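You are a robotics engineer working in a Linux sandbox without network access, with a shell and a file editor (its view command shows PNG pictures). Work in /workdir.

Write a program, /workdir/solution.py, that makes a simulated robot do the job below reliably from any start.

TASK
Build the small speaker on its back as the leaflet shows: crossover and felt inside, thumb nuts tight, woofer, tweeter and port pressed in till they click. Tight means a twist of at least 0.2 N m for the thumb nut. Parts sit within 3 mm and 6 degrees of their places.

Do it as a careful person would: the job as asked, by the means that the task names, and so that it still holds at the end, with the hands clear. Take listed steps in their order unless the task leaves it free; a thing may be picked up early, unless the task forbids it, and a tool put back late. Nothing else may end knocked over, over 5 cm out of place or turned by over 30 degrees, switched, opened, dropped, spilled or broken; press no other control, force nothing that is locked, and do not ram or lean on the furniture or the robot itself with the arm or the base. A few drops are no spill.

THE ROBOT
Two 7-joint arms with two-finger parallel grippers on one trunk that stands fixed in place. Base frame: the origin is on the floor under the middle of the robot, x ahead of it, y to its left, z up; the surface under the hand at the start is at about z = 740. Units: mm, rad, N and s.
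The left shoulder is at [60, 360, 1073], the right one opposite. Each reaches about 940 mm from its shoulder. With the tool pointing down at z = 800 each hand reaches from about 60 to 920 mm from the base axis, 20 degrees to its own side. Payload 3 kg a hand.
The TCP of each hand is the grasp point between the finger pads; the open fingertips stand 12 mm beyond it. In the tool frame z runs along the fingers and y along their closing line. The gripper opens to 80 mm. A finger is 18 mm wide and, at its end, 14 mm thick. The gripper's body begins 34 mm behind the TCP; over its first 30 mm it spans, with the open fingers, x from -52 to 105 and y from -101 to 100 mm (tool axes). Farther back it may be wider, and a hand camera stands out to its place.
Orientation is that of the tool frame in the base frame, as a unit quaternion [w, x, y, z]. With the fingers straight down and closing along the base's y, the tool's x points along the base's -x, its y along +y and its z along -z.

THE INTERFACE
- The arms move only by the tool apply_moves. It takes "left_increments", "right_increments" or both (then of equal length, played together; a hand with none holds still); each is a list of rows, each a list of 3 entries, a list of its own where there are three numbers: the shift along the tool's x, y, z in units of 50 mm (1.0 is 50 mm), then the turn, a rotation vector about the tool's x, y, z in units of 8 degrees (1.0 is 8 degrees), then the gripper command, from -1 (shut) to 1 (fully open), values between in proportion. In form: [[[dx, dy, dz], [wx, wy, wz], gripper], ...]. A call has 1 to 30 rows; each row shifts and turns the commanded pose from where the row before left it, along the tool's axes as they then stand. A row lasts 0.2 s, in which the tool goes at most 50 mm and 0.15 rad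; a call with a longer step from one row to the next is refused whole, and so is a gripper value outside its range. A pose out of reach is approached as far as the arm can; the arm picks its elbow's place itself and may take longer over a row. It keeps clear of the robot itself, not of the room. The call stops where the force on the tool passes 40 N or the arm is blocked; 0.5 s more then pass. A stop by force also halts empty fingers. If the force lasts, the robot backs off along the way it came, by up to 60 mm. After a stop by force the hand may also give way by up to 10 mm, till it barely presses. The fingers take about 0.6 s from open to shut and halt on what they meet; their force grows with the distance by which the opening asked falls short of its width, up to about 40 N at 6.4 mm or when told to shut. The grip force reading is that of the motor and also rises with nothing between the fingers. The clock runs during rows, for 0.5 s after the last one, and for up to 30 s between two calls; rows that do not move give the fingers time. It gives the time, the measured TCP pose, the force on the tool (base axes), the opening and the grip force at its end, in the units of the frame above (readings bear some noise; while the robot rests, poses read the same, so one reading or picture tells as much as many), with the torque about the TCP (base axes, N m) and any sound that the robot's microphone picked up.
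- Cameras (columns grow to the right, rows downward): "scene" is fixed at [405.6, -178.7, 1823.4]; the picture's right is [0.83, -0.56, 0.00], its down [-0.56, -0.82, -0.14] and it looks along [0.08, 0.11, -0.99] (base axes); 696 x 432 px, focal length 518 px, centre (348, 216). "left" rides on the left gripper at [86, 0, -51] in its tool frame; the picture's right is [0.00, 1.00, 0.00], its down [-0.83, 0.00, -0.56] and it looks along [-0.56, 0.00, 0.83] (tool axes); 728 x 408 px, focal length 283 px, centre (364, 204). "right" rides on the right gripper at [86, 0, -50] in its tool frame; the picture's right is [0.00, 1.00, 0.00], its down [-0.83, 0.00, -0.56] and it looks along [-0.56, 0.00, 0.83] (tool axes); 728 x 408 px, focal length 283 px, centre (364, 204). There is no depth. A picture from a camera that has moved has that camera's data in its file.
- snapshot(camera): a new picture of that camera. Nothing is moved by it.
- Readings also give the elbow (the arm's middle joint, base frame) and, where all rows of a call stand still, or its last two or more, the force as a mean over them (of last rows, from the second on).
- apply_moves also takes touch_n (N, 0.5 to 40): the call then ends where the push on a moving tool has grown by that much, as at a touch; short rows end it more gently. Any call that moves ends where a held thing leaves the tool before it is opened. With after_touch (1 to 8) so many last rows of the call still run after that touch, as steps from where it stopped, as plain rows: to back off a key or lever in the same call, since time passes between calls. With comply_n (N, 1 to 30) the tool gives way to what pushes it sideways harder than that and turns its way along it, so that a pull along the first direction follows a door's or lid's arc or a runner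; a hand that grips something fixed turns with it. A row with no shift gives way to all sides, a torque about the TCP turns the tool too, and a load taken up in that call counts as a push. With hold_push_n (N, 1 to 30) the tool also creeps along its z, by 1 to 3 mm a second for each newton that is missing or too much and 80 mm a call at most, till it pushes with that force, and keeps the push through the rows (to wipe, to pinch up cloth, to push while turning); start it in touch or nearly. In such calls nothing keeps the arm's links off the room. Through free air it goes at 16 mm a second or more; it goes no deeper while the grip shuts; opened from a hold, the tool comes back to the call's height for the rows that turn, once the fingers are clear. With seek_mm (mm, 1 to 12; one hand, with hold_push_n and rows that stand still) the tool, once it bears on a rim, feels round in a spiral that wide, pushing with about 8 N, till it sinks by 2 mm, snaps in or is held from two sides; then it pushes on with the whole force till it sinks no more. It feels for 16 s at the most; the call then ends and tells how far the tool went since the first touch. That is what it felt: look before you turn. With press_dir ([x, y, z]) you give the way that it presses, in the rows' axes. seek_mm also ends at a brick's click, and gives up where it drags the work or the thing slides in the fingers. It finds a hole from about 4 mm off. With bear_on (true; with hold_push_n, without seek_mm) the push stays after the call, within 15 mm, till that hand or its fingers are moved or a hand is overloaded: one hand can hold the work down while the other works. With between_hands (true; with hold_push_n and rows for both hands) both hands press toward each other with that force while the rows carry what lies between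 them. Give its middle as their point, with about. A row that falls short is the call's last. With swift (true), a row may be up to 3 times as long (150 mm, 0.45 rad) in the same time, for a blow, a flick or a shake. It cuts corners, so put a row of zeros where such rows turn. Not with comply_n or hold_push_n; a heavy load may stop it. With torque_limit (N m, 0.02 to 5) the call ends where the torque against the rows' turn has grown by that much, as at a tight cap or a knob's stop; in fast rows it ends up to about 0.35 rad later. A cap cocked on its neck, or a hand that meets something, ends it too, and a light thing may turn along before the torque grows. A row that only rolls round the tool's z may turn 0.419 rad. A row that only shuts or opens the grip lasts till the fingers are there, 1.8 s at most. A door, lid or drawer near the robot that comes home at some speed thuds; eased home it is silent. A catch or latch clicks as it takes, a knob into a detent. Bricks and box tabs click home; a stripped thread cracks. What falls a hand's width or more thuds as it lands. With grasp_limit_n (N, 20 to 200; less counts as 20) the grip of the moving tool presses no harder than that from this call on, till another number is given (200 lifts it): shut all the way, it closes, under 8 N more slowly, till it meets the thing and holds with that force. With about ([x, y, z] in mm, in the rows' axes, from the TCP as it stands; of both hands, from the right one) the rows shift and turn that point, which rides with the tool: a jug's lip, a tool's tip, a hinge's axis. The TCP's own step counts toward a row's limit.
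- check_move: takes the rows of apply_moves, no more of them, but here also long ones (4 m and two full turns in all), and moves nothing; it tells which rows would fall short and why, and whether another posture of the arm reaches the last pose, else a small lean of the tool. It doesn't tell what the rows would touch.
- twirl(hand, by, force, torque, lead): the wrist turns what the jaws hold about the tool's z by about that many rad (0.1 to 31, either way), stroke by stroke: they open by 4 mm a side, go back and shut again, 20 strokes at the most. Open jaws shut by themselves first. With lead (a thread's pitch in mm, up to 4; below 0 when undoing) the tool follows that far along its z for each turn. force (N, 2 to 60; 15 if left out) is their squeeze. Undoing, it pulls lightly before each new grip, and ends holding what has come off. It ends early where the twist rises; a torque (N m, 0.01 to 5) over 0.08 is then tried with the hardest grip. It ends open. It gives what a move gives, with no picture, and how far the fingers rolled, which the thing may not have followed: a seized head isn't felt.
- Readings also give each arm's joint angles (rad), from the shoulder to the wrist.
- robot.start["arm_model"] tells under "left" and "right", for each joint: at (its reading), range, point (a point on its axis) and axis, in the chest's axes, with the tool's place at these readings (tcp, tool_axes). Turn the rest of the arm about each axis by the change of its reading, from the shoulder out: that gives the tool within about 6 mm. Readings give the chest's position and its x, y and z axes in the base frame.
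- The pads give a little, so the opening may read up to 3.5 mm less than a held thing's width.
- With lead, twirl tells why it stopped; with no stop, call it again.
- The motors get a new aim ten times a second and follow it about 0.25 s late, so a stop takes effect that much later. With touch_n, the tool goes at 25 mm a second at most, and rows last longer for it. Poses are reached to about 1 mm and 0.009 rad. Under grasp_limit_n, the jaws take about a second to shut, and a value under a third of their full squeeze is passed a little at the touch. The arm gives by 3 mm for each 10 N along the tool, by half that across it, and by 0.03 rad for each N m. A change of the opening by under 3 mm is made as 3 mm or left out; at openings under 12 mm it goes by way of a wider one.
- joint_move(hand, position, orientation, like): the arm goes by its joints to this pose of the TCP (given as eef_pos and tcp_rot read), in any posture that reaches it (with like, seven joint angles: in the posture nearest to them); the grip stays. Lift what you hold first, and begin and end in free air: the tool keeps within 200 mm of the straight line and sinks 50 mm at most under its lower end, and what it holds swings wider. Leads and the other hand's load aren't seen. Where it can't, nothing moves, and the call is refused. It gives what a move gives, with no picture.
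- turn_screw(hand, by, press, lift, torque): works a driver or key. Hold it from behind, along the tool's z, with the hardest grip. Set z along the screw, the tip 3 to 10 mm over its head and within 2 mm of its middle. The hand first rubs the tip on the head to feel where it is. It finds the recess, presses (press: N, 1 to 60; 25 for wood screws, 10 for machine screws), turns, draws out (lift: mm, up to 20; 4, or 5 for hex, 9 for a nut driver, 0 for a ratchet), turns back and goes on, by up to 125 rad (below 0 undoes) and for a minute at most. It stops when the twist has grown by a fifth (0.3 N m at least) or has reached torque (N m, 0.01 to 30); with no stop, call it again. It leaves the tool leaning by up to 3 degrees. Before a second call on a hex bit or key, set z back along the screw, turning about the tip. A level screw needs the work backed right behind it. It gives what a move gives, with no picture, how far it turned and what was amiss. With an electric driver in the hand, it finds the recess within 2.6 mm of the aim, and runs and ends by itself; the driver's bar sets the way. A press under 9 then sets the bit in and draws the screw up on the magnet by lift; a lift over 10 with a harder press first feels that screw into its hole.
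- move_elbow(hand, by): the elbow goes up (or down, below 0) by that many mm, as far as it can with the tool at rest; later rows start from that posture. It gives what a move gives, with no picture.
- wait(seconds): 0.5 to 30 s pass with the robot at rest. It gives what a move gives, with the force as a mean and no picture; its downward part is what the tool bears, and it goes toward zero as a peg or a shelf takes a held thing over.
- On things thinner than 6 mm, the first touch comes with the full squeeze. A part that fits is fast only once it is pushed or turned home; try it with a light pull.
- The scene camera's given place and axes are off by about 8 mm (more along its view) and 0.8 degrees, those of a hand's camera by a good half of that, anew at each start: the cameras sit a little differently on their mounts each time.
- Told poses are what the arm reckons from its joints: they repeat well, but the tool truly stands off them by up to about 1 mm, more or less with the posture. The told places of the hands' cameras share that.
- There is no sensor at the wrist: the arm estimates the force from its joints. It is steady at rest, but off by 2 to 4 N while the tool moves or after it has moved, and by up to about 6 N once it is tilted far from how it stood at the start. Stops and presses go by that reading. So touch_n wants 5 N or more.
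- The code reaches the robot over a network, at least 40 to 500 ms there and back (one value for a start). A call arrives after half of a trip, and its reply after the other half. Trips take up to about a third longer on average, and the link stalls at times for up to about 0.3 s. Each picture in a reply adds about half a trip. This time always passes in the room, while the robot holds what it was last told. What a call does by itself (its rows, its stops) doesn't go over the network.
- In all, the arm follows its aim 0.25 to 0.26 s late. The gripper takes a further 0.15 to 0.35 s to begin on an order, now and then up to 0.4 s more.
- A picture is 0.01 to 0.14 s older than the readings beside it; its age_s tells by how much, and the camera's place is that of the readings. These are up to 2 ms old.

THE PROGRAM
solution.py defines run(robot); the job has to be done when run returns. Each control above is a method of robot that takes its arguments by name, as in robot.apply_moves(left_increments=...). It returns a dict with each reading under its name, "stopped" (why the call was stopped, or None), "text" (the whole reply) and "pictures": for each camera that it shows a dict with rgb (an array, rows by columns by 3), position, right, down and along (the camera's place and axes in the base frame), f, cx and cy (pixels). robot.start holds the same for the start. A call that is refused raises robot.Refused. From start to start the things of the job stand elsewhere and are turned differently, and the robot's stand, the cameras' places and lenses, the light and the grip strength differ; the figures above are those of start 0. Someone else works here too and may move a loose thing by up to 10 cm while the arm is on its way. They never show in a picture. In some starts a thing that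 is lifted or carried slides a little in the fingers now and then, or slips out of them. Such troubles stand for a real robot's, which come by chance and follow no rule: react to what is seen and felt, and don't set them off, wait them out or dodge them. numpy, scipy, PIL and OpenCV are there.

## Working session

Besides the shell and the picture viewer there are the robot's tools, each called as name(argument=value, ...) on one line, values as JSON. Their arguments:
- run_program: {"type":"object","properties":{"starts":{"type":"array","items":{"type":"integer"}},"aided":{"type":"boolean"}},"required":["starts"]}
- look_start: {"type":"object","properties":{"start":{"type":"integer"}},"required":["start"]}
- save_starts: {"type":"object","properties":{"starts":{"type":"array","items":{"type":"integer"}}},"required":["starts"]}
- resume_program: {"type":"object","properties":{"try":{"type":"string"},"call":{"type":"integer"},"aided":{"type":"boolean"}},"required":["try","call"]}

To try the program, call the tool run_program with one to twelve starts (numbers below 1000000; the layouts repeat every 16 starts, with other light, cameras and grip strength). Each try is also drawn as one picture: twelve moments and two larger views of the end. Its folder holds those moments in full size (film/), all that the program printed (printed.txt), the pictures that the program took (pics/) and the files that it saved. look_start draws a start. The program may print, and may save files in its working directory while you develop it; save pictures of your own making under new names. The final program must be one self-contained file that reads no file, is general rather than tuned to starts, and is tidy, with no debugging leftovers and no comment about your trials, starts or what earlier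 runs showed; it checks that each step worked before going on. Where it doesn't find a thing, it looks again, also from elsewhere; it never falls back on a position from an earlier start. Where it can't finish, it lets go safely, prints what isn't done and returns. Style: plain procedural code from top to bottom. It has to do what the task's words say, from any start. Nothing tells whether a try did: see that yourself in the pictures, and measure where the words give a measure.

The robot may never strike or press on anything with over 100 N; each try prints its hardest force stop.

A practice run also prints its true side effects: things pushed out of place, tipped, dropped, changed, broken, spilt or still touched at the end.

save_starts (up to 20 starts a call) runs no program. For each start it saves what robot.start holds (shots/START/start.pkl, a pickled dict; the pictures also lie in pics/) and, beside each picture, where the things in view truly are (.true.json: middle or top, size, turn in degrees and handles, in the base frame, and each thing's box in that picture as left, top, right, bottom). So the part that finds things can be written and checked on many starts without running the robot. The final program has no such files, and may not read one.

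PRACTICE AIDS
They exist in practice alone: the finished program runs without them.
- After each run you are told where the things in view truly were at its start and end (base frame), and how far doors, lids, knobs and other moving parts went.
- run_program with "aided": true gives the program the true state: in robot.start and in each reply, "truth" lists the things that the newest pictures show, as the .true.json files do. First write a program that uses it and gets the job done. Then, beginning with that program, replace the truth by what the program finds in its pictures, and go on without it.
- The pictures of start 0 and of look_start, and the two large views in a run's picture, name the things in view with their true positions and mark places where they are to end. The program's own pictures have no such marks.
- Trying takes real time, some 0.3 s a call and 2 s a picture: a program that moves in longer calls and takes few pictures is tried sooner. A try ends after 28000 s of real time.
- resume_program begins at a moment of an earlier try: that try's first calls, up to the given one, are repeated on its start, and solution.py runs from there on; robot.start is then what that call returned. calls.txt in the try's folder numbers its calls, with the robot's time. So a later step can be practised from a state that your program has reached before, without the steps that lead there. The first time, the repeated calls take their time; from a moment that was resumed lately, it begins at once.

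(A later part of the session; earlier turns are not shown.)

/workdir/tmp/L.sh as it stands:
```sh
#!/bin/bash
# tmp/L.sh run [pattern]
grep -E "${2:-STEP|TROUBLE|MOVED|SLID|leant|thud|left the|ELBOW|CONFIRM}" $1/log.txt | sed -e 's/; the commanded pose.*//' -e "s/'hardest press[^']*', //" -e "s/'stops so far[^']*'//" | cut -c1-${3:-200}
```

View /workdir/tmp/a.png

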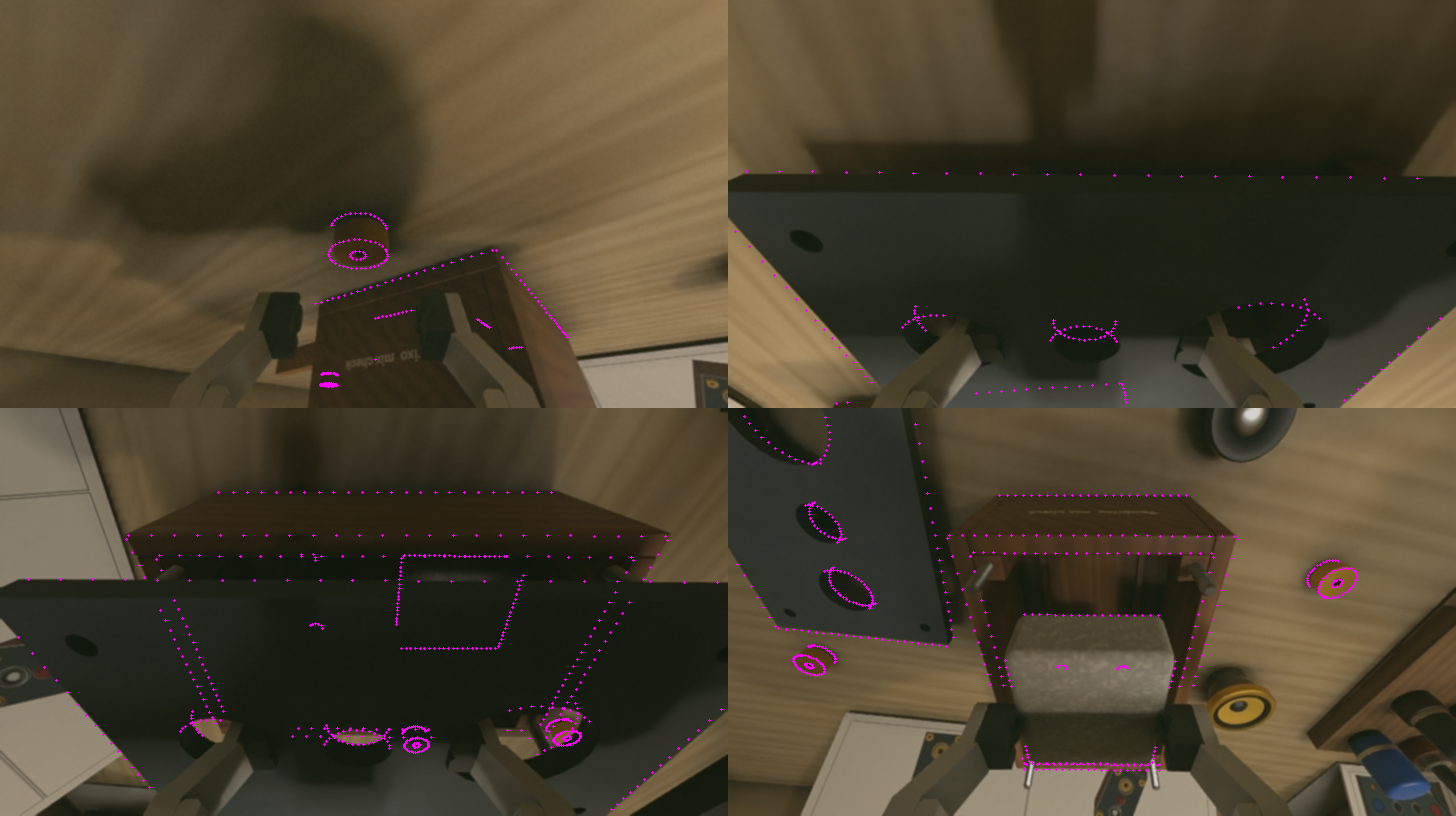

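```bash
cd /workdir && for s in 48 57; do echo == $s; tmp/L.sh runs/028_start$s "TROUBLE|MOVED|SLID|EXAMINE|CONFIRM|thud|leant|ELBOW|fallen|seek|press " 200; done
```

```text
== 48
 110.4 CONFIRM crossover [0. 0. 0. 1. 0. 0.] [ 1.2 -0.5  0.  -0.7] tilt 0
 184.4 CONFIRM felt None [ -18.    12.3 -182.     0.3] tilt 1
 184.4 TROUBLE felt the felt is not in its place
 187.9    MOVED felt block [ 590. -103.  947.] -> [576. -74. 773.] yaw -90.0 105.0 tilt 180 hands [ 429.8  379.7 1050.1] [ 568.3 -370.3 1029.5]
 187.9    EXTRA right ['heard: thud']
 250.1 fallen felt [580. -80. 771. 102.   0.   0.] 0.61 [ 4. -6. 11. -3.] tilt 180
 277.8 EXAMINE felt [576.5 -73.8 760.3 104.6   0.5  -0.4] [ 0.4  0.3  0.3 -0.4] tilt 180
 296.4    MOVED felt block [573. -85. 773.] -> [572. -87. 773.] yaw 96.0 96.0 tilt 170 hands [ 429.9  380.1 1049.8] [570.9 -90.5 898.4]
 308.8 EXAMINE felt [573.9 -84.5 759.7  95.2   6.8   8. ] [ 0.4  0.7 -0.5 -0.8] tilt 170
 341.7 EXAMINE felt [571.5 -91.3 752.4  93.5  -0.3   0.6] [0.6 0.6 0.4 0.5] tilt 180
 380.4   seek [625.3 -91.  824.   90.8   0.6   0.2] 0.0 stopped in row 3 (right hand): it sank and bears again, or is held from two sides
 408.9    SLID thumb nut [ -0.1   0.1  -0.2 -10.7  -1. ] tilt 0.0 at [ 699.3 -137.6  899.8   99.7    0.1   -0.2]
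 408.9    MOVED thumb nut [ 490. -256.  893.] -> [ 566. -258.  747.] yaw -178.0 108.0 tilt 0 hands [ 429.7  380.1 1050. ] [ 699.3 -137.6  899.8]
 420.8   seek [ 695.3 -136.9  846.6   99.7   -0.     0.2] -0.8999999999999773 stopped in row 3 (right hand): it sank and bears again, or is held from two sides
 533.2    MOVED felt block [570. -84. 765.] -> [573. -78. 765.] yaw 90.0 87.0 tilt 180 hands [ 429.6  380.1 1050. ] [ 694.8 -136.9  842.2]
 555.7    MOVED thumb nut [ 565. -258.  893.] -> [ 543. -238.  747.] yaw 108.0 149.0 tilt 0 hands [ 429.9  380.1 1049.9] [ 532.7 -229.9  900.2]
 555.7    EXTRA right ['heard: thud', 'stopped in row 6 (right hand): the held thing left the tool
 555.7 TROUBLE thumb nut 2 the right hand did not get through: stopped in row 6 (right hand): the held thing left the tool
 596.5 EXAMINE nut [ 543.7 -238.1  740.     0.     0.     0. ] [ 0.7 -0.1  0.  -0. ] tilt 0
 759.9    MOVED thumb nut [ 692. -141.  834.] -> [ 686. -147.  834.] yaw -146.0 -148.0 tilt 0 hands [ 430.   380.1 1050.1] [539.1 -26.5 842.7]
 802.0    MOVED crossover board [658. -94. 770.] -> [ 656. -101.  770.] yaw 81.0 77.0 tilt 0 hands [ 429.9  380.3 1050.1] [701.9 -62.6 848.1]
 802.0    MOVED thumb nut [ 687. -146.  834.] -> [ 680. -155.  834.] yaw -148.0 -152.0 tilt 0 hands [ 429.9  380.3 1050.1] [701.9 -62.6 848.1]
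 802.0   seek [701.9 -62.6 848.1 100.3   0.5   0. ] -0.39999999999997726 None
 936.5    MOVED felt block [567. -80. 765.] -> [566. -72. 765.] yaw 79.0 76.0 tilt 180 hands [ 429.8  380.3 1049.9] [701.2 -64.5 842.8]
 936.5    MOVED baffle board [610. -90. 822.] -> [608. -84. 822.] yaw -103.0 -107.0 tilt 0 hands [ 429.8  380.3 1049.9] [701.2 -64.5 842.8]
 936.5    MOVED thumb nut [ 679. -155.  834.] -> [ 673. -154.  834.] yaw -152.0 -156.0 tilt 0 hands [ 429.8  380.3 1049.9] [701.2 -64.5 842.8]
 936.5    MOVED thumb nut [540. -25. 834.] -> [543. -15. 834.] yaw -58.0 -61.0 tilt 0 hands [ 429.8  380.3 1049.9] [701.2 -64.5 842.8]
 958.3    MOVED thumb nut [699.  58. 747.] -> [701. -64. 834.] yaw 177.0 170.0 tilt 0 hands [ 429.9  380.5 1049.8] [699.8  57.9 900. ]
 966.2    MOVED thumb nut [701. -64. 834.] -> [543. -15. 834.] yaw 170.0 -61.0 tilt 0 hands [ 429.8  380.1 1050. ] [ 507.9 -134.5  900.4]
 966.2    MOVED thumb nut [700.  58. 892.] -> [701. -64. 834.] yaw 177.0 170.0 tilt 0 hands [ 429.8  380.1 1050. ] [ 507.9 -134.5  900.4]
1104.5    MOVED thumb nut [ 672. -155.  834.] -> [ 671. -161.  834.] yaw -157.0 -159.0 tilt 0 hands [ 430.   380.3 1050.1] [ 515.  -103.5  842.7]
1104.5    MOVED thumb nut [701. -66. 834.] -> [703. -73. 834.] yaw 169.0 167.0 tilt 0 hands [ 430.   380.3 1050.1] [ 515.  -103.5  842.7]
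1121.7 TROUBLE port the port sits badly in the fingers
1187.2 EXAMINE port [399.5  65.1 740.    0.    0.    0. ] [0.5 0.1 0.  0. ] tilt 0
1224.2 press 20 [621.  -93.8 840.3 -21.    0.2   0.1] [-7.6, -3.3, 20.6] ['heard: snap']
1292.6   seek [569.1 -75.1 844.7 -20.9   0.2   0.4] 1.2000000000000455 stopped in row 3 (right hand): it sank and bears again, or is held from two sides
1294.8 press 20 [569.3 -75.  844.2 -20.9   0.3   0.3] [-7.2, -4.6, 18.4] []
1297.0 press 26 [568.9 -75.2 843.  -20.9   0.3   0.3] [-11.4, -6.5, 24.1] ['heard: snap']
1357.0    SLID tweeter [ 0.2  0.3 12.2 -5.9  0. ] tilt 0.0 at [656.4  94.8 901.1  34.7   0.2   0.1]
1358.6    MOVED tweeter [656.  95. 870.] -> [672.  82. 752.] yaw -176.0 164.0 tilt 0 hands [ 429.7  379.8 1049.5] [656.5  95.  901.5]
1358.6    EXTRA right ['heard: thud', 'stopped in row 1 (right hand): the held thing left the tool
1358.6 TROUBLE tweeter the right hand did not get through: stopped in row 1 (right hand): the held thing left the tool
1405.2 EXAMINE tweeter [672.7  82.3 740.    0.    0.    0. ] [ 0.7  0.3  0.  -0. ] tilt 0
1437.0    SLID tweeter [-0.  -0.2  1.  -4.   0. ] tilt 0.0 at [ 663.2 -111.1  882.1  -20.8    0.     0.1]
1450.8    SLID tweeter [-0.4  0.1 -0.3 -0.3  4. ] tilt 4.0 at [ 663.  -111.   843.8  -21.6   -0.7    0.1]
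1450.8   seek [ 663.  -111.   843.8  -21.6   -0.7    0.1] 2.699999999999932 stopped in row 3 (right hand): it sank and bears again, or is held from two sides
1453.0    SLID tweeter [ 0.3 -0.4 -0.1  0.  -4. ] tilt 0.0 at [ 663.4 -110.8  841.7  -21.6   -0.6    0.4]
1453.0 press 20 [ 663.4 -110.8  841.7  -21.6   -0.6    0.4] [-6.4, -4.3, 19.6] ['heard: snap']
== 57
  69.1    SLID crossover board [ 0.5 -0.1  4.2  3.   0. ] tilt 0.0 at [ 472.6 -138.6  905.8   39.     2.5    2. ]
 102.9    MOVED speaker cabinet [ 637. -109.  789.] -> [ 612. -109.  790.] yaw -88.0 -88.0 tilt 0 hands [ 430.   380.1 1050.1] [ 513.4 -111.5  813.7]
 147.8 CONFIRM crossover [-0.8  1.2  0.   0.5  0.   0. ] [ 0.6 -1.3  0.  -0.4] tilt 0
 163.6    MOVED felt block [562.  50. 753.] -> [511.  36. 753.] yaw 156.0 149.0 tilt 0 hands [561.3  47.5 788.2] [ 570.1 -369.4 1029.9]
 163.6 TROUBLE felt the felt is not where it was
 219.5 EXAMINE felt [511.7  35.4 740.  148.5   0.    0. ] [ 0.7 -0.6  0.  -0.5] tilt 0
 304.2 CONFIRM felt [-0.2 -0.1  0.  -0.4  0.   0. ] [-0.4  0.1  0.  -0.1] tilt 0
 329.5 TROUBLE baffle the cabinet is not where it was
 395.2 EXAMINE baffle [ 680.2 -302.3  762.   270.6    0.     0. ] [ 0.2 -0.3  0.5 -0.4] tilt 0
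 421.4 TROUBLE baffle the baffle sits badly in the fingers
 486.5 EXAMINE baffle [ 680.6 -303.1  762.   270.2    0.     0. ] [-0.4 -0.1  0.5 -0.8] tilt 0
 546.2    MOVED felt block [ 563. -111.  765.] -> [ 564. -105.  765.] yaw 92.0 90.0 tilt 0 hands [ 429.8  380.1 1050. ] [ 618.3 -106.   821. ]
 546.2    SLID baffle board [-0.2  0.3 -2.1 -0.5  0. ] tilt 0.0 at [ 618.3 -106.   821.    89.4    0.1    0.1]
 546.2   seek [ 618.3 -106.   821.    89.4    0.1    0.1] -2.1000000000000227 None
 578.8    MOVED thumb nut [ 468. -286.  892.] -> [ 764. -207.  747.] yaw -59.0 -31.0 tilt 0 hands [ 429.9  379.9 1050. ] [ 689.6 -154.8  898.1]
 592.3   seek [ 689.6 -153.1  845.3  100.    -0.1   -0.1] -0.6000000000000227 stopped in row 3 (right hand): it sank and bears again, or is held from two sides
 721.6    MOVED felt block [565. -98. 765.] -> [567. -92. 765.] yaw 87.0 84.0 tilt 0 hands [ 429.8  380.  1050. ] [ 689.3 -152.5  842.8]
 776.6    MOVED speaker cabinet [617. -97. 789.] -> [624. -89. 790.] yaw -96.0 -88.0 tilt 0 hands [ 430.   380.2 1049.9] [534.3 -45.4 846.6]
 776.6    MOVED crossover board [ 657. -101.  770.] -> [665. -87. 770.] yaw 84.0 92.0 tilt 0 hands [ 430.   380.2 1049.9] [534.3 -45.4 846.6]
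 776.6    MOVED felt block [567. -92. 765.] -> [575. -91. 765.] yaw 84.0 92.0 tilt 0 hands [ 430.   380.2 1049.9] [534.3 -45.4 846.6]
 776.6    MOVED baffle board [611. -97. 822.] -> [618. -89. 823.] yaw -96.0 -88.0 tilt 0 hands [ 430.   380.2 1049.9] [534.3 -45.4 846.6]
 776.6    MOVED thumb nut [ 688. -152.  834.] -> [ 703. -133.  834.] yaw -9.0 -1.0 tilt 0 hands [ 430.   380.2 1049.9] [534.3 -45.4 846.6]
 776.6    SLID thumb nut [ 0.   0.6 -1.1 13.   0. ] tilt 0.0 at [534.3 -45.4 846.6  96.2   0.2   0.3]
 776.6   seek [534.3 -45.4 846.6  96.2   0.2   0.3] -0.8999999999999773 None
 974.0    MOVED speaker cabinet [623. -91. 790.] -> [619. -98. 789.] yaw -90.0 -95.0 tilt 0 hands [ 430.   380.3 1049.9] [534.2 -44.9 841.9]
 974.0    MOVED crossover board [664. -91. 770.] -> [ 659. -101.  770.] yaw 90.0 85.0 tilt 0 hands [ 430.   380.3 1049.9] [534.2 -44.9 841.9]
 974.0    MOVED baffle board [617. -91. 822.] -> [613. -98. 822.] yaw -90.0 -95.0 tilt 0 hands [ 430.   380.3 1049.9] [534.2 -44.9 841.9]
 974.0    MOVED thumb nut [ 700. -138.  834.] -> [ 692. -151.  834.] yaw -3.0 -7.0 tilt 0 hands [ 430.   380.3 1049.9] [534.2 -44.9 841.9]
 997.2    EXTRA right ['heard: thud', 'stopped in row 8 (right hand): the held thing left the tool
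 997.2 TROUBLE thumb nut 3 a move of the right hand ended early: stopped in row 8 (right hand): the held thing left the tool
1051.0 EXAMINE nut [675.5  48.9 740.    0.    0.    0. ] [ 0.5 -1.1  0.  -0. ] tilt 0
1079.8    MOVED thumb nut [676.  50. 747.] -> [708.  27. 752.] yaw -6.0 139.0 tilt 90 hands [ 430.   380.1 1050.3] [675.6  50.6 899.5]
1079.8    EXTRA right ['heard: thud', 'stopped in row 8 (right hand): the held thing left the tool
1079.8 TROUBLE thumb nut 3 a move of the right hand ended early: stopped in row 8 (right hand): the held thing left the tool
1129.7 EXAMINE nut [706.3  19.8 749.3   0.  -60.2 -66.9] [ 1.   0.  -2.7 -0. ] tilt 90
1168.9    SLID thumb nut [  0.   -0.4  -0.   74.2 -67. ] tilt 24.0 at [ 648.5   92.3  979.3 -163.7   50.1   14.6]
1207.4 EXAMINE nut [651.8  92.8 740.    0.    0.    0. ] [ 0.8 -1.2  0.  -0. ] tilt 0
1237.8    MOVED thumb nut [534. -45. 834.] -> [ 692. -151.  834.] yaw -104.0 -7.0 tilt 0 hands [ 430.1  379.4 1050.4] [699.2 -59.1 900.7]
1237.8    MOVED thumb nut [651.  94. 892.] -> [534. -45. 834.] yaw 180.0 -104.0 tilt 0 hands [ 430.1  379.4 1050.4] [699.2 -59.1 900.7]
1396.2    MOVED speaker cabinet [617. -97. 789.] -> [613. -89. 789.] yaw -97.0 -102.0 tilt 0 hands [ 430.   379.7 1050.4] [699.3 -58.7 842.3]
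1396.2    MOVED crossover board [ 657. -102.  770.] -> [653. -97. 770.] yaw 83.0 78.0 tilt 0 hands [ 430.   379.7 1050.4] [699.3 -58.7 842.3]
1396.2    MOVED felt block [568. -91. 765.] -> [566. -79. 765.] yaw 82.0 78.0 tilt 0 hands [ 430.   379.7 1050.4] [699.3 -58.7 842.3]
1396.2    MOVED baffle board [610. -97. 822.] -> [607. -88. 822.] yaw -97.0 -102.0 tilt 0 hands [ 430.   379.7 1050.4] [699.3 -58.7 842.3]
1396.2    MOVED thumb nut [ 687. -153.  834.] -> [ 679. -151.  834.] yaw -10.0 -14.0 tilt 0 hands [ 430.   379.7 1050.4] [699.3 -58.7 842.3]
1396.2    MOVED thumb nut [534. -39. 834.] -> [536. -25. 834.] yaw -106.0 -111.0 tilt 0 hands [ 430.   379.7 1050.4] [699.3 -58.7 842.3]
1418.4    MOVED thumb nut [ 679. -151.  834.] -> [698. -59. 834.] yaw -14.0 -159.0 tilt 0 hands [ 430.2  379.7 1050.3] [ 779.1 -120.8  935.7]
1418.4    MOVED thumb nut [ 779. -118.  747.] -> [ 679. -151.  834.] yaw 157.0 -14.0 tilt 0 hands [ 430.2  379.7 1050.3] [ 779.1 -120.8  935.7]
1423.7    MOVED thumb nut [ 779. -118.  919.] -> [ 679. -151.  834.] yaw 157.0 -14.0 tilt 0 hands [ 429.9  379.6 1050.4] [ 520.7 -265.9  935.8]
1460.6    MOVED thumb nut [ 518. -264.  893.] -> [536. -25. 834.] yaw -158.0 -111.0 tilt 0 hands [ 429.9  379.6 1050.4] [ 517.6 -117.4  898. ]
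1477.2    MOVED felt block [566. -79. 765.] -> [560. -80. 765.] yaw 78.0 79.0 tilt 0 hands [ 429.8  379.8 1050.4] [ 511.5 -118.1  845.3]
1477.2    MOVED baffle board [607. -88. 822.] -> [601. -89. 822.] yaw -102.0 -101.0 tilt 0 hands [ 429.8  379.8 1050.4] [ 511.5 -118.1  845.3]
1477.2    SLID thumb nut [-0.4  0.3 -0.3 11.3  0. ] tilt 0.0 at [ 511.5 -118.1  845.3   99.7    0.2    0. ]
1477.2    MOVED thumb nut [698. -59. 834.] -> [692. -58. 834.] yaw -159.0 -158.0 tilt 0 hands [ 429.8  379.8 1050.4] [ 511.5 -118.1  845.3]
1477.2    MOVED thumb nut [536. -25. 834.] -> [529. -26. 834.] yaw -111.0 -110.0 tilt 0 hands [ 429.8  379.8 1050.4] [ 511.5 -118.1  845.3]
1477.2   seek [ 511.5 -118.1  845.3   99.7    0.2    0. ] -0.20000000000004547 stopped in row 3 (right hand): it sank and bears again, or is held from two sides
1659.2 press 20 [615.4 -92.7 841.6 -11.8   0.1  -0.1] [-12.6, -7.2, 21.8] ['heard: snap']
1733.4 press 20 [560.3 -80.7 841.8 -12.3   0.2   0.1] [-6.2, -4.6, 18.3] []
1735.7 press 26 [559.9 -80.9 840.7 -12.3   0.2  -0. ] [-11.3, -6.7, 24.0] ['heard: snap']
1766.9    SLID tweeter [ 0.3  0.7  2.6 -3.   0. ] tilt 0.0 at [654.   95.9 901.9 -16.    1.9  -0.4]
1802.2    MOVED tweeter [655.  97. 882.] -> [664.  93. 760.] yaw -139.0 -172.0 tilt 77 hands [ 431.1  379.7 1050. ] [668.6  49.4 900.9]
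1802.2    EXTRA right ['heard: thud', 'stopped in row 4 (right hand): the held thing left the tool
1802.2 TROUBLE tweeter the right hand did not get through: stopped in row 4 (right hand): the held thing left the tool
1803.6    MOVED tweeter [664.  93. 760.] -> [664.  91. 758.] yaw -172.0 -167.0 tilt 68 hands [ 431.3  379.8 1049.9] [668.7  49.6 900.6]
1854.4 EXAMINE tweeter [664.   88.5 764.    0.  180.    0. ] [ 0.  -2.5 -6.  -0. ] tilt 68
1896.1    SLID tweeter [ -0.1  -0.6  -1.  178.    1. ] tilt 90.0 at [647.2  75.8 972.3  29.5 -42.2 -24.4]
1929.9 EXAMINE tweeter [659.6  57.3 753.7   0.   34.5 -59.8] [ 1. -2.  0. -0.] tilt 68
1973.6    SLID tweeter [ -0.3  -0.4   0.3 -19.2 -65. ] tilt 3.0 at [640.5  93.  954.4  -7.6 -37.2   5.2]
2006.6 EXAMINE tweeter [636.8  92.9 740.    0.    0.    0. ] [-0.2 -0.1  0.   0. ] tilt 0
```

```bash
cd /workdir && for s in 51 60 61 62; do echo == $s; tmp/L.sh runs/028_start$s "TROUBLE|MOVED|SLID|EXAMINE|CONFIRM|thud|leant|ELBOW|fallen|seek|press " 200; done
```

```text
== 51
 125.2    MOVED speaker cabinet [ 781. -142.  789.] -> [ 681. -141.  790.] yaw 74.0 74.0 tilt 0 hands [ 429.8  380.1 1050. ] [ 596.6 -117.   814. ]
 225.5 CONFIRM crossover [-0.9  0.3  0.   0.   0.   0. ] [ 0.7 -0.2  0.  -0.6] tilt 0
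 258.8 CONFIRM felt [-1.1  0.9  0.   0.2  0.   0. ] [ 0.5 -0.1  0.  -0.5] tilt 0
 630.8    SLID thumb nut [-0.4  0.8  0.3 -7.6  0. ] tilt 0.0 at [ 585.  -161.3  847.9   99.6    0.2    0.3]
 748.0    MOVED speaker cabinet [ 673. -147.  789.] -> [ 674. -154.  789.] yaw 68.0 64.0 tilt 0 hands [ 430.2  379.7 1050.3] [ 584.6 -161.   842.6]
 748.0    MOVED felt block [ 719. -164.  765.] -> [ 718. -175.  765.] yaw -112.0 -116.0 tilt 0 hands [ 430.2  379.7 1050.3] [ 584.6 -161.   842.6]
 748.0    MOVED baffle board [ 678. -149.  822.] -> [ 679. -157.  822.] yaw 68.0 64.0 tilt 0 hands [ 430.2  379.7 1050.3] [ 584.6 -161.   842.6]
 748.0    MOVED thumb nut [619. -75. 834.] -> [626. -78. 834.] yaw 28.0 23.0 tilt 0 hands [ 430.2  379.7 1050.3] [ 584.6 -161.   842.6]
 773.4    MOVED thumb nut [736.   9. 892.] -> [ 733. -236.  834.] yaw -152.0 -23.0 tilt 0 hands [ 430.2  379.7 1050.3] [ 774.3 -147.   867.1]
 783.0   seek [ 773.2 -153.8  847.8  100.1   -0.    -0. ] 0.0 stopped in row 3 (right hand): it sank and bears again, or is held from two sides
 940.2 press 20 [ 666.2 -145.8  840.4  -30.7    0.2    0.2] [-9.0, -3.9, 18.6] ['heard: snap']
 973.1 press 20 [ 715.5 -174.6  841.4  -31.2    0.2   -0.2] [-7.0, -3.3, 17.9] []
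 975.3 press 26 [ 714.9 -175.1  840.4  -31.2    0.1   -0.1] [-13.0, -5.1, 24.2] ['heard: snap']
1048.3 press 20 [ 626.7 -122.   840.6  -31.1    0.     0.1] [-10.8, -7.6, 19.8] ['heard: snap']
== 60
  93.1 CONFIRM crossover [0.7 0.6 0.  0.4 0.  0. ] [ 1.4 -1.7  0.  -1. ] tilt 0
 161.5    SLID felt block [ 0.3 -0.3  5.2 -1.   1. ] tilt 1.0 at [ 619.3 -124.9  801.3   -1.5   -0.1    0.1]
 167.3 CONFIRM felt [ 2.9 -0.4  0.  -0.9  0.   0. ] [1.5 0.6 0.  0. ] tilt 0
 167.3 TROUBLE felt the felt is not in its place
 237.2 fallen felt [ 622. -125.  771.   84.    0.    0.] 0.66 [ 4.  0. 19. -5.] tilt 0
 266.1 EXAMINE felt [ 619.3 -125.1  753.1   87.9    0.     0.2] [ 1.3 -0.1  1.1 -1.1] tilt 0
 324.0    SLID baffle board [ 0.2 -0.  -2.3 -0.2  0. ] tilt 0.0 at [ 670.2 -124.   821.6   88.4    0.     0.2]
 324.0   seek [ 670.2 -124.   821.6   88.4    0.     0.2] -2.199999999999932 None
 365.3   seek [ 740.8 -172.4  848.   100.    -0.1   -0.1] -0.2999999999999545 stopped in row 3 (right hand): it sank and bears again, or is held from two sides
 504.2    SLID thumb nut [  44.8    3.9    0.  -238.     0. ] tilt 0.0 at [ 579.5 -307.9  755.     4.9   -0.    -0. ]
 504.2    SLID thumb nut [-44.8  -3.9   0.  238.    0. ] tilt 0.0 at [ 579.5 -307.9  755.     4.9   -0.    -0. ]
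 504.2    SLID thumb nut [  44.8    3.9    0.  -238.     0. ] tilt 0.0 at [ 579.5 -307.9  755.     4.9   -0.    -0. ]
 506.9    SLID thumb nut [-44.8  -3.5  -0.5 238.    0. ] tilt 0.0 at [ 578.6 -308.3  900.5    4.9   -0.1   -0. ]
 513.0    MOVED thumb nut [ 533. -308.  747.] -> [ 496. -158.  747.] yaw -164.0 160.0 tilt 0 hands [ 430.2  380.1 1049.8] [583.9 -65.2 901.2]
 513.0    MOVED thumb nut [ 577. -308.  893.] -> [ 533. -308.  747.] yaw 74.0 -164.0 tilt 0 hands [ 430.2  380.1 1049.8] [583.9 -65.2 901.2]
 539.4    MOVED speaker cabinet [ 668. -120.  789.] -> [ 675. -120.  789.] yaw -94.0 -94.0 tilt 0 hands [ 430.1  380.  1049.9] [589.3 -65.9 847. ]
 539.4    MOVED crossover board [ 708. -123.  770.] -> [ 716. -122.  770.] yaw -94.0 -94.0 tilt 0 hands [ 430.1  380.  1049.9] [589.3 -65.9 847. ]
 539.4    MOVED felt block [ 619. -116.  765.] -> [ 626. -117.  765.] yaw -95.0 -95.0 tilt 0 hands [ 430.1  380.  1049.9] [589.3 -65.9 847. ]
 539.4    MOVED baffle board [ 662. -120.  822.] -> [ 669. -120.  822.] yaw -94.0 -94.0 tilt 0 hands [ 430.1  380.  1049.9] [589.3 -65.9 847. ]
 539.4    MOVED thumb nut [ 741. -173.  834.] -> [ 749. -172.  834.] yaw -138.0 -137.0 tilt 0 hands [ 430.1  380.  1049.9] [589.3 -65.9 847. ]
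 539.4   seek [589.3 -65.9 847.   99.9   0.2   0.1] -1.2999999999999545 None
 711.5    MOVED thumb nut [ 496. -158.  893.] -> [ 748. -173.  834.] yaw 160.0 -138.0 tilt 0 hands [ 430.2  379.9 1049.7] [755.3 -80.1 899.7]
1078.8 press 20 [ 682.8 -122.3  841.2   -8.     0.2   -0. ] [-9.8, -3.7, 19.3] ['heard: snap']
1109.9 press 20 [ 628.2 -114.8  842.3   -8.4   -0.2   -0.1] [-8.4, -1.2, 17.6] []
1112.2 press 26 [ 628.3 -114.7  842.2   -8.4   -0.1   -0.1] [-10.9, -2.2, 23.9] []
1112.2 TROUBLE woofer 32 is not a number from 1 to 30
1178.9 EXAMINE woofer [685.8  50.1 740.    0.    0.    0. ] [1.8 0.1 0.  0. ] tilt 0
1215.0 press 20 [ 627.8 -114.8  841.4   -8.     0.2   -0.1] [-6.4, -3.6, 19.9] []
1217.3 press 26 [ 628.  -114.8  840.2   -8.     0.3   -0.1] [-7.9, -5.1, 24.2] []
1217.3 TROUBLE woofer 32 is not a number from 1 to 30
1283.1 EXAMINE woofer [685.9  49.2 740.    0.    0.    0. ] [0.9 0.2 0.  0. ] tilt 0
1320.1 press 20 [ 627.5 -114.9  842.6   -8.1    0.1   -0. ] [-6.5, -4.2, 18.5] []
1322.4 press 26 [ 627.3 -115.3  841.3   -8.1    0.1   -0.1] [-11.0, -5.2, 23.8] ['heard: snap']
1362.1    SLID tweeter [-0.5 -0.5 -0.4  2.1  2. ] tilt 2.0 at [507.   55.2 970.2  41.3 -26.7 -38.8]
1410.3 press 20 [ 729.2 -127.9  842.1   -7.6    0.1    0.1] [-6.7, -2.4, 18.9] []
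1412.6 press 26 [ 728.7 -128.1  841.1   -7.6    0.1   -0. ] [-11.7, -3.2, 25.2] ['heard: snap']
== 61
  75.1    MOVED thumb nut [472. -74. 893.] -> [ 430. -163.  747.] yaw 53.0 3.0 tilt 0 hands [ 430.2  380.2 1050. ] [ 519.8 -383.9  899.9]
 110.5    MOVED speaker cabinet [657. -84. 789.] -> [ 633. -113.  790.] yaw -97.0 -97.0 tilt 0 hands [ 430.3  380.2 1049.9] [ 534.4 -100.6  813.8]
 156.2 CONFIRM crossover [1.  0.  0.  0.4 0.  0. ] [ 1.6  0.4  0.  -1.1] tilt 0
 238.6 CONFIRM felt [ 3.8 -0.3  0.   0.2  0.   0. ] [ 0.9  0.4  0.  -0. ] tilt 0
 238.6 TROUBLE felt the felt is not in its place
 310.8 fallen felt [ 586. -107.  771.   78.    0.    0.] 0.64 [ 2.  1. 19. -5.] tilt 0
 343.3 EXAMINE felt [ 584.3 -107.4  753.7   83.     0.3   -0.2] [ 0.3  0.6  1.7 -0. ] tilt 0
 414.5    MOVED thumb nut [ 430. -163.  747.] -> [807. -70. 747.] yaw 3.0 86.0 tilt 0 hands [ 429.7  379.7 1050.1] [ 704.4 -169.2  900.1]
 414.5    MOVED thumb nut [ 520. -385.  892.] -> [ 430. -163.  747.] yaw 16.0 3.0 tilt 0 hands [ 429.7  379.7 1050.1] [ 704.4 -169.2  900.1]
 431.6   seek [ 702.6 -170.8  848.1  100.1   -0.    -0. ] -0.10000000000002274 stopped in row 3 (right hand): it sank and bears again, or is held from two sides
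 798.8    MOVED thumb nut [807. -70. 747.] -> [ 700. -175.  834.] yaw 86.0 88.0 tilt 0 hands [ 429.9  379.9 1049.9] [716.6 -83.4 900.3]
 798.8    MOVED thumb nut [554. -52. 834.] -> [807. -70. 747.] yaw 43.0 86.0 tilt 0 hands [ 429.9  379.9 1049.9] [716.6 -83.4 900.3]
 798.8    MOVED thumb nut [415. -84. 893.] -> [554. -52. 834.] yaw -171.0 43.0 tilt 0 hands [ 429.9  379.9 1049.9] [716.6 -83.4 900.3]
 805.5    SLID thumb nut [-0.4 -0.2 -0.   3.1  0. ] tilt 0.0 at [717.1 -81.2 847.5  99.7  -0.   -0. ]
 986.3    MOVED thumb nut [807. -69. 907.] -> [554. -48. 834.] yaw 87.0 41.0 tilt 0 hands [ 429.8  379.9 1049.8] [669.5  66.3 918. ]
1024.0    MOVED thumb nut [668.  66. 894.] -> [554. -48. 834.] yaw 102.0 41.0 tilt 0 hands [ 429.8  379.8 1050. ] [ 536.5 -139.1  900. ]
1232.4 press 20 [ 637.8 -112.7  840.2  -13.2   -0.    -0. ] [-8.5, -4.1, 21.2] ['heard: snap']
1270.5   seek [ 583.3 -100.4  841.9  -12.7    0.6   -0.5] 1.5 stopped in row 3 (right hand): it sank and bears again, or is held from two sides
1273.0 press 20 [ 583.6 -100.1  841.6  -12.9    0.9   -0.6] [-7.4, -1.7, 20.0] []
1275.5 press 26 [ 583.4 -100.2  840.1  -12.9    0.9   -0.4] [-8.7, -2.2, 24.6] ['heard: snap']
1358.2 press 20 [ 683.2 -122.6  842.3  -12.6    0.1   -0.2] [-13.4, -3.5, 21.5] []
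1360.8 press 26 [ 682.9 -122.7  841.6  -12.5    0.2   -0. ] [-14.0, -4.1, 24.8] ['heard: snap']
== 62
  56.7    MOVED crossover board [655. -67. 754.] -> [562. -58. 754.] yaw -95.0 -96.0 tilt 0 hands [655.1 -68.8 795.9] [ 570.2 -369.7 1029.9]
  56.7 TROUBLE crossover the crossover is not where it was
 108.7 EXAMINE crossover [562.3 -58.6 740.   83.4   0.    0. ] [ 0.3 -0.6  0.  -0.6] tilt 0
 200.3 CONFIRM crossover [-0.2  0.8  0.  -0.1  0.   0. ] [-0.6 -1.1  0.  -0.3] tilt 0
 277.4 CONFIRM felt [3.4 0.4 0.  1.  0.  0. ] [-0.5 -0.5  0.  -1.2] tilt 0
 277.4 TROUBLE felt the felt is not in its place
 354.1 fallen felt [ 622. -209.  771.   90.    0.    0.] 0.69 [ 1.  0. 19. -1.] tilt 0
 384.1 EXAMINE felt [ 619.6 -209.   757.3   93.2  -19.     0.8] [ 2.8 -0.2  4.6  2.2] tilt 0
 416.4 EXAMINE felt [ 630.7 -214.6  760.5   83.     8.8  -17.6] [ 7.8 -1.7  7.8 -7. ] tilt 0
 449.4 EXAMINE felt [ 616.4 -206.7  758.1   93.2  -21.     1.8] [3.1 0.9 5.2 1.2] tilt 0
 481.7 EXAMINE felt [ 622.1 -209.1  752.3   89.    -0.9    0.9] [ 0.3 -0.3  0.3  0. ] tilt 0
 578.2    MOVED speaker cabinet [ 670. -209.  789.] -> [ 666. -216.  790.] yaw -90.0 -85.0 tilt 0 hands [ 430.   379.6 1050.2] [ 746.6 -255.3  847.3]
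 578.2    MOVED felt block [ 623. -209.  765.] -> [ 617. -220.  765.] yaw -91.0 -86.0 tilt 0 hands [ 430.   379.6 1050.2] [ 746.6 -255.3  847.3]
 578.2    MOVED baffle board [ 665. -209.  822.] -> [ 661. -217.  823.] yaw -90.0 -85.0 tilt 0 hands [ 430.   379.6 1050.2] [ 746.6 -255.3  847.3]
 578.2   seek [ 746.6 -255.3  847.3   98.4    0.1   -0.1] -0.5 None
 626.2 TROUBLE thumb nut 1 the hand could not roll back
 794.2    MOVED thumb nut [ 448. -419.  893.] -> [ 438. -202.  747.] yaw 101.0 89.0 tilt 0 hands [ 430.1  379.7 1049.7] [ 572.7 -174.9  900.4]
 984.0   seek [ 738.4 -164.4  847.3  100.4   -0.2   -0. ] -0.40000000000009095 stopped in row 3 (right hand): it sank and bears again, or is held from two sides
1147.1    MOVED thumb nut [479. -65. 893.] -> [ 573. -169.  834.] yaw 119.0 176.0 tilt 0 hands [ 430.   379.5 1049.7] [ 576.4 -266.2  898.7]
1331.5 press 20 [ 667.5 -213.6  839.5    1.5    0.2    0. ] [-6.6, -2.3, 19.3] ['heard: snap', ]
1365.7 press 20 [ 612.5 -214.9  842.1    1.4   -0.1    0.1] [-8.1, -2.8, 19.6] []
1368.2 press 26 [ 612.1 -214.8  841.4    1.4   -0.     0.1] [-9.6, -2.9, 24.5] ['heard: snap', ]
1403.8 press 20 [ 714.1 -212.1  840.4    1.3    0.2   -0.2] [-10.9, -4.3, 18.8] ['heard: snap', ]
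```

```bash
cd /workdir && awk '$1>165 && $1<190' runs/028_start48/trace.txt | cut -c1-330 | sed -e 's/elb .*\] \(None\|stopped\)/\1/'; echo; awk '$1>570 && $1<640' runs/028_start62/trace.txt | sed -e 's/elb .*\] \(None\|stopped\)/\1/' | cut -c1-300; awk '$1>560 && $1<630' runs/028_start62/log.txt | cut -c1-220
```

```text
 166.8 right 7 {} [593.9  96.7 898.   65.1   0.2  -0. ] F [0.9, -0.2, -0.7] T [0.11, -0.07, 0.04] w 55.2 42.2 None []
 171.4 right 13 {} [570.7 -91.3 898.6   0.5   0.1  -0.2] F [-0.1, 2.6, 1.1] T [-0.24, -0.12, -0.02] w 55.0 42.7 None []
 173.1 right 5 {'touch_n': 9} [571.1 -91.1 876.1   0.1  -0.1  -0.1] F [0.6, 1.0, 1.7] T [-0.15, -0.07, -0.05] w 55.0 42.5 None []
 174.8 right 1 {} [571.1 -91.1 876.    0.3  -0.1  -0.1] F [1.6, 0.6, 1.5] T [-0.14, 0.03, -0.03] w 55.0 42.7 None []
 178.6 right 16 {'touch_n': 9} [570.4 -91.4 801.2   0.3  -0.1  -0.1] F [1.3, -0.1, 1.3] T [0.1, -0.07, -0.04] w 55.0 42.8 None []
 180.0 right 1 {} [570.2 -91.3 800.7   0.3  -0.1  -0.1] F [1.6, -0.3, 0.9] T [0.03, -0.04, -0.04] w 57.5 0.1 None []
 181.6 right 5 {} [570.5 -91.4 898.7   0.3  -0.1  -0.2] F [1.0, 1.1, 0.1] T [-0.23, -0.06, -0.22] w 57.5 0.0 None []
 184.4 right 3 {} [590.1 -91.6 959.6   0.3  -0.1  -0.1] F [1.3, 0.7, 0.1] T [-0.09, 0.06, 0.01] w 79.6 0.1 None []
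 187.9 right 9 {} [ 568.3 -370.3 1029.5    0.1    0.1    0. ] F [0.5, 1.7, 0.9] T [-0.15, 0.04, -0.1] w 79.6 0.0 None ['heard: thud']
 189.2 right 0 joint [ 569.9 -370.  1030.     0.1    0.1   -0.2] F [-0.7, 1.4, 1.5] T [-0.06, -0.13, -0.03] w 79.6 0.0 None []

 578.2 right 3 {'hold_push_n': 8, 'seek_mm': 4} [ 746.6 -255.3  847.3   98.4    0.1   -0.1] F [-7.7, -1.5, 7.6] T [0.0, -0.27, -0.08] w 22.6 31.6 None ['the right tool went since the first touch: [-1.0, -0.5, -0.5]']
 580.1 right 1 {} [ 746.5 -255.3  847.2   98.5    0.1   -0.1] F [-1.3, -0.5, 0.6] T [0.03, -0.35, -0.05] w 35.5 0.1 None []
 581.6 right 3 {} [ 747.  -255.6  896.7   99.7    0.    -0.2] F [0.3, 0.1, 0.6] T [0.01, -0.17, 0.01] w 35.5 0.0 None []
 583.4 right 2 {} [ 748.2 -255.9  896.4  101.2    0.    -0.2] F [-1.2, 0.7, 0.0] T [-0.08, -0.26, 0.0] w 35.5 0.0 None []
 585.4 right 1 {} [ 747.3 -255.5  896.8  101.2    0.    -0.2] F [-0.1, 0.0, -0.5] T [0.0, -0.08, -0.05] w 35.5 0.1 None []
 588.6 right 12 {'touch_n': 9} [ 747.6 -255.4  839.2  101.2    0.    -0.2] F [-0.4, -1.0, 2.9] T [-0.07, -0.21, -0.01] w 35.5 0.2 None []
 590.0 right 1 {} [ 747.  -256.6  839.3  101.1   -0.1   -0.1] F [-2.1, -2.5, 3.9] T [-0.03, -0.03, 0.0] w 23.0 19.3 None []
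 592.5 right 8 {} [ 747.1 -256.6  839.2  -79.1    0.1    0.1] F [0.9, -0.6, 0.3] T [-0.02, -0.17, 0.01] w 22.9 18.9 None []
 593.8 right 1 {} [ 747.5 -255.5  839.3  -78.7    0.1    0.1] F [-0.1, -0.2, 0.1] T [-0.03, -0.16, -0.12] w 35.8 0.0 None []
 596.2 right 8 {} [ 747.  -255.8  839.3 -258.2    0.1    0.2] F [0.7, -0.7, 0.4] T [-0.04, 0.14, -0.08] w 35.8 0.0 None []
 597.7 right 1 {} [ 747.  -255.7  839.4  101.3    0.1    0.2] F [0.2, 0.1, -0.7] T [-0.02, -0.1, 0.03] w 22.9 19.5 None []
 600.1 right 8 {} [ 747.  -256.9  839.5  -79.    -0.    -0. ] F [-1.7, -3.3, 2.9] T [-0.05, -0.2, 0.03] w 22.9 19.1 None []
 601.5 right 1 {} [ 747.4 -255.6  839.3  -78.7   -0.    -0. ] F [-1.1, -1.6, 0.7] T [0.05, -0.24, -0.01] w 35.8 0.0 None []
 603.9 right 8 {} [ 747.  -255.8  839.5 -258.3    0.    -0.2] F [0.0, -0.5, 0.7] T [0.0, -0.22, -0.13] w 35.8 0.1 None []
 605.5 right 1 {} [ 747.  -255.8  839.4  101.2    0.    -0.2] F [0.6, -0.5, 0.1] T [0.01, -0.15, -0.11] w 22.9 19.6 None []
 607.9 right 8 {} [ 747.4 -256.5  839.4  -78.8    0.1    0.2] F [-0.6, -0.2, 0.4] T [0.05, -0.27, -0.01] w 22.9 18.6 None []
 609.2 right 1 {} [ 747.7 -255.5  839.2  -78.7    0.1    0.2] F [0.3, 0.0, 1.6] T [0.0, -0.14, -0.15] w 35.8 0.1 None []
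 611.5 right 8 {} [ 747.1 -256.2  839.4 -258.2   -0.1    0.1] F [0.2, -0.4, 0.7] T [0.13, -0.23, -0.25] w 35.8 0.1 None []
 613.0 right 1 {} [ 747.1 -256.1  839.8  101.4   -0.1    0.1] F [-1.5, -0.5, 3.1] T [0.05, -0.3, -0.15] w 22.9 19.4 None []
 615.4 right 8 {} [ 746.6 -258.   839.3  -78.9   -0.    -0. ] F [1.4, -3.0, 0.1] T [0.1, -0.04, -0.12] w 22.9 19.0 None []
 616.9 right 1 {} [ 747.3 -256.3  839.3  -78.9   -0.    -0. ] F [0.2, -1.2, -0.1] T [0.08, -0.1, -0.08] w 35.8 0.2 None []
 619.3 right 8 {} [ 746.9 -255.1  839.3  100.7   -0.1   -0.1] F [1.1, 0.7, 0.2] T [0.05, -0.06, -0.11] w 35.8 0.1 None []
 620.8 right 1 {} [ 746.8 -255.6  839.7  100.2   -0.    -0. ] F [0.7, -0.4, 2.2] T [0.08, 0.03, -0.04] w 22.7 19.1 None []
 623.2 right 8 {} [ 746.9 -257.7  839.4  279.8    0.1   -0.2] F [1.6, -2.1, 1.8] T [-0.07, -0.09, -0.06] w 22.7 19.0 None []
 624.6 right 1 {} [ 747.  -255.6  839.4  -79.7    0.1   -0.2] F [0.4, -0.1, 0.1] T [0.06, 0.04, 0.1] w 35.8 0.0 None []
 626.2 right 8 {} [ 746.8 -255.5  839.4  -22.8   -0.2    0. ] F [-1.6, 0.4, 1.0] T [0.09, -0.3, -0.02] w 35.8 0.1 stopped in row 4 (right hand): the force on the tool passed its limit at 40 N (the readings are from after the stop); the commanded pose is now the measured one ['stops so far: 1, the ha
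 628.0 right 4 {} [ 746.6 -255.6  900.5  -22.8   -0.1    0. ] F [0.2, -0.2, 0.6] T [-0.08, -0.14, -0.05] w 35.8 0.0 None ['stops so far: 1, the hardest at 40 N']
 631.0 right 9 {} [ 569.3 -370.3 1029.8    0.     0.2   -0.1] F [-0.1, -0.2, 0.0] T [0.0, -0.23, -0.24] w 35.8 0.0 None ['stops so far: 1, the hardest at 40 N']
 632.6 right 0 joint [ 570.3 -370.1 1029.5   -0.1    0.2   -0.1] F [0.4, -0.5, -0.4] T [0.04, -0.06, -0.06] w 35.8 0.1 None ['stops so far: 1, the hardest at 40 N']
 633.7 left 1 {} [ 430.4  379.6 1040.6   -0.1   -0.1    0.2] F [0.4, -1.0, 0.5] T [-0.02, 0.02, 0.2] w 79.7 0.1 None ['stops so far: 1, the hardest at 40 N']
 636.6 left 7 {} [ 399.9  131.  1039.5   -0.1    0.     0.2] F [-0.2, -1.8, -0.5] T [-0.04, -0.16, 0.11] w 79.7 0.0 None ['stops so far: 1, the hardest at 40 N']
 638.9 left 0 joint [ 399.7  130.4 1039.8   -0.1    0.     0.2] F [1.0, -1.7, -1.0] T [0.02, 0.09, 0.17] w 79.7 0.1 None ['stops so far: 1, the hardest at 40 N']
 560.6 set in 847.8 5.400000000000091 [0.0, -0.6, -1.0]
 578.2    MOVED speaker cabinet [ 670. -209.  789.] -> [ 666. -216.  790.] yaw -90.0 -85.0 tilt 0 hands [ 430.   379.6 1050.2] [ 746.6 -255.3  847.3]
 578.2    MOVED felt block [ 623. -209.  765.] -> [ 617. -220.  765.] yaw -91.0 -86.0 tilt 0 hands [ 430.   379.6 1050.2] [ 746.6 -255.3  847.3]
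 578.2    MOVED baffle board [ 665. -209.  822.] -> [ 661. -217.  823.] yaw -90.0 -85.0 tilt 0 hands [ 430.   379.6 1050.2] [ 746.6 -255.3  847.3]
 578.2   seek [ 746.6 -255.3  847.3   98.4    0.1   -0.1] -0.5 None
 583.4 hover right [ 747.4 -255.5  890.   100.     0.     0. ] 1 err [ 0.8 -0.4 -3.8  1.2  0.  -0.2] elbow [315.1, -338.1, 1276.1]
 583.4    pic 63 right [ 747.4 -255.5  900.2  100.     0.     0. ]
 583.4 find baffle [ 660.5 -216.6  818.   275.1] from guess [-3.7 -7.7  0.   4.9] score 0.72 match 0.66 err [-0.5  0.4  0.5  0.1] tilt 0
 583.4 find nut [ 746.5 -255.5  833.   275.1] from guess [-0.8  0.4  0.   0. ] score 0.90 match 0.78 err [-0.5  0.5  0.  -0. ] tilt 0
 588.6 screw [ 746.5 -255.5  842.5  100.     0.     0. ] 100 -80 nut [-0.6 -0.6] foot 833.0 | baffle [661.0, -217.0] yaw -85.0 | rel -64.0
 592.5 stroke 180 [-0.02, -0.17, 0.01] [0.9, -0.6, 0.3] 22.9 nut [-0.1 -0.4] foot 832.0 | baffle [661.0, -217.0] yaw -85.0 | rel 118.0
 600.1 stroke 360 [-0.05, -0.2, 0.03] [-1.7, -3.3, 2.9] 22.9 nut [0.  1.9] foot 832.0 | baffle [659.0, -215.0] yaw -85.0 | rel -61.0
 607.9 stroke 540 [0.05, -0.27, -0.01] [-0.6, -0.2, 0.4] 22.9 nut [ 0.6 -0.5] foot 831.0 | baffle [661.0, -216.0] yaw -85.0 | rel 119.0
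 615.4 stroke 718 [0.1, -0.04, -0.12] [1.4, -3.0, 0.1] 22.9 nut [-0.6  1. ] foot 831.0 | baffle [659.0, -217.0] yaw -85.0 | rel -61.0
 623.2 stroke 898 [-0.07, -0.09, -0.06] [1.6, -2.1, 1.8] 22.7 nut [0.1 0.7] foot 830.0 | baffle [659.0, -216.0] yaw -85.0 | rel 118.0
 626.2 TROUBLE thumb nut 1 the hand could not roll back
```

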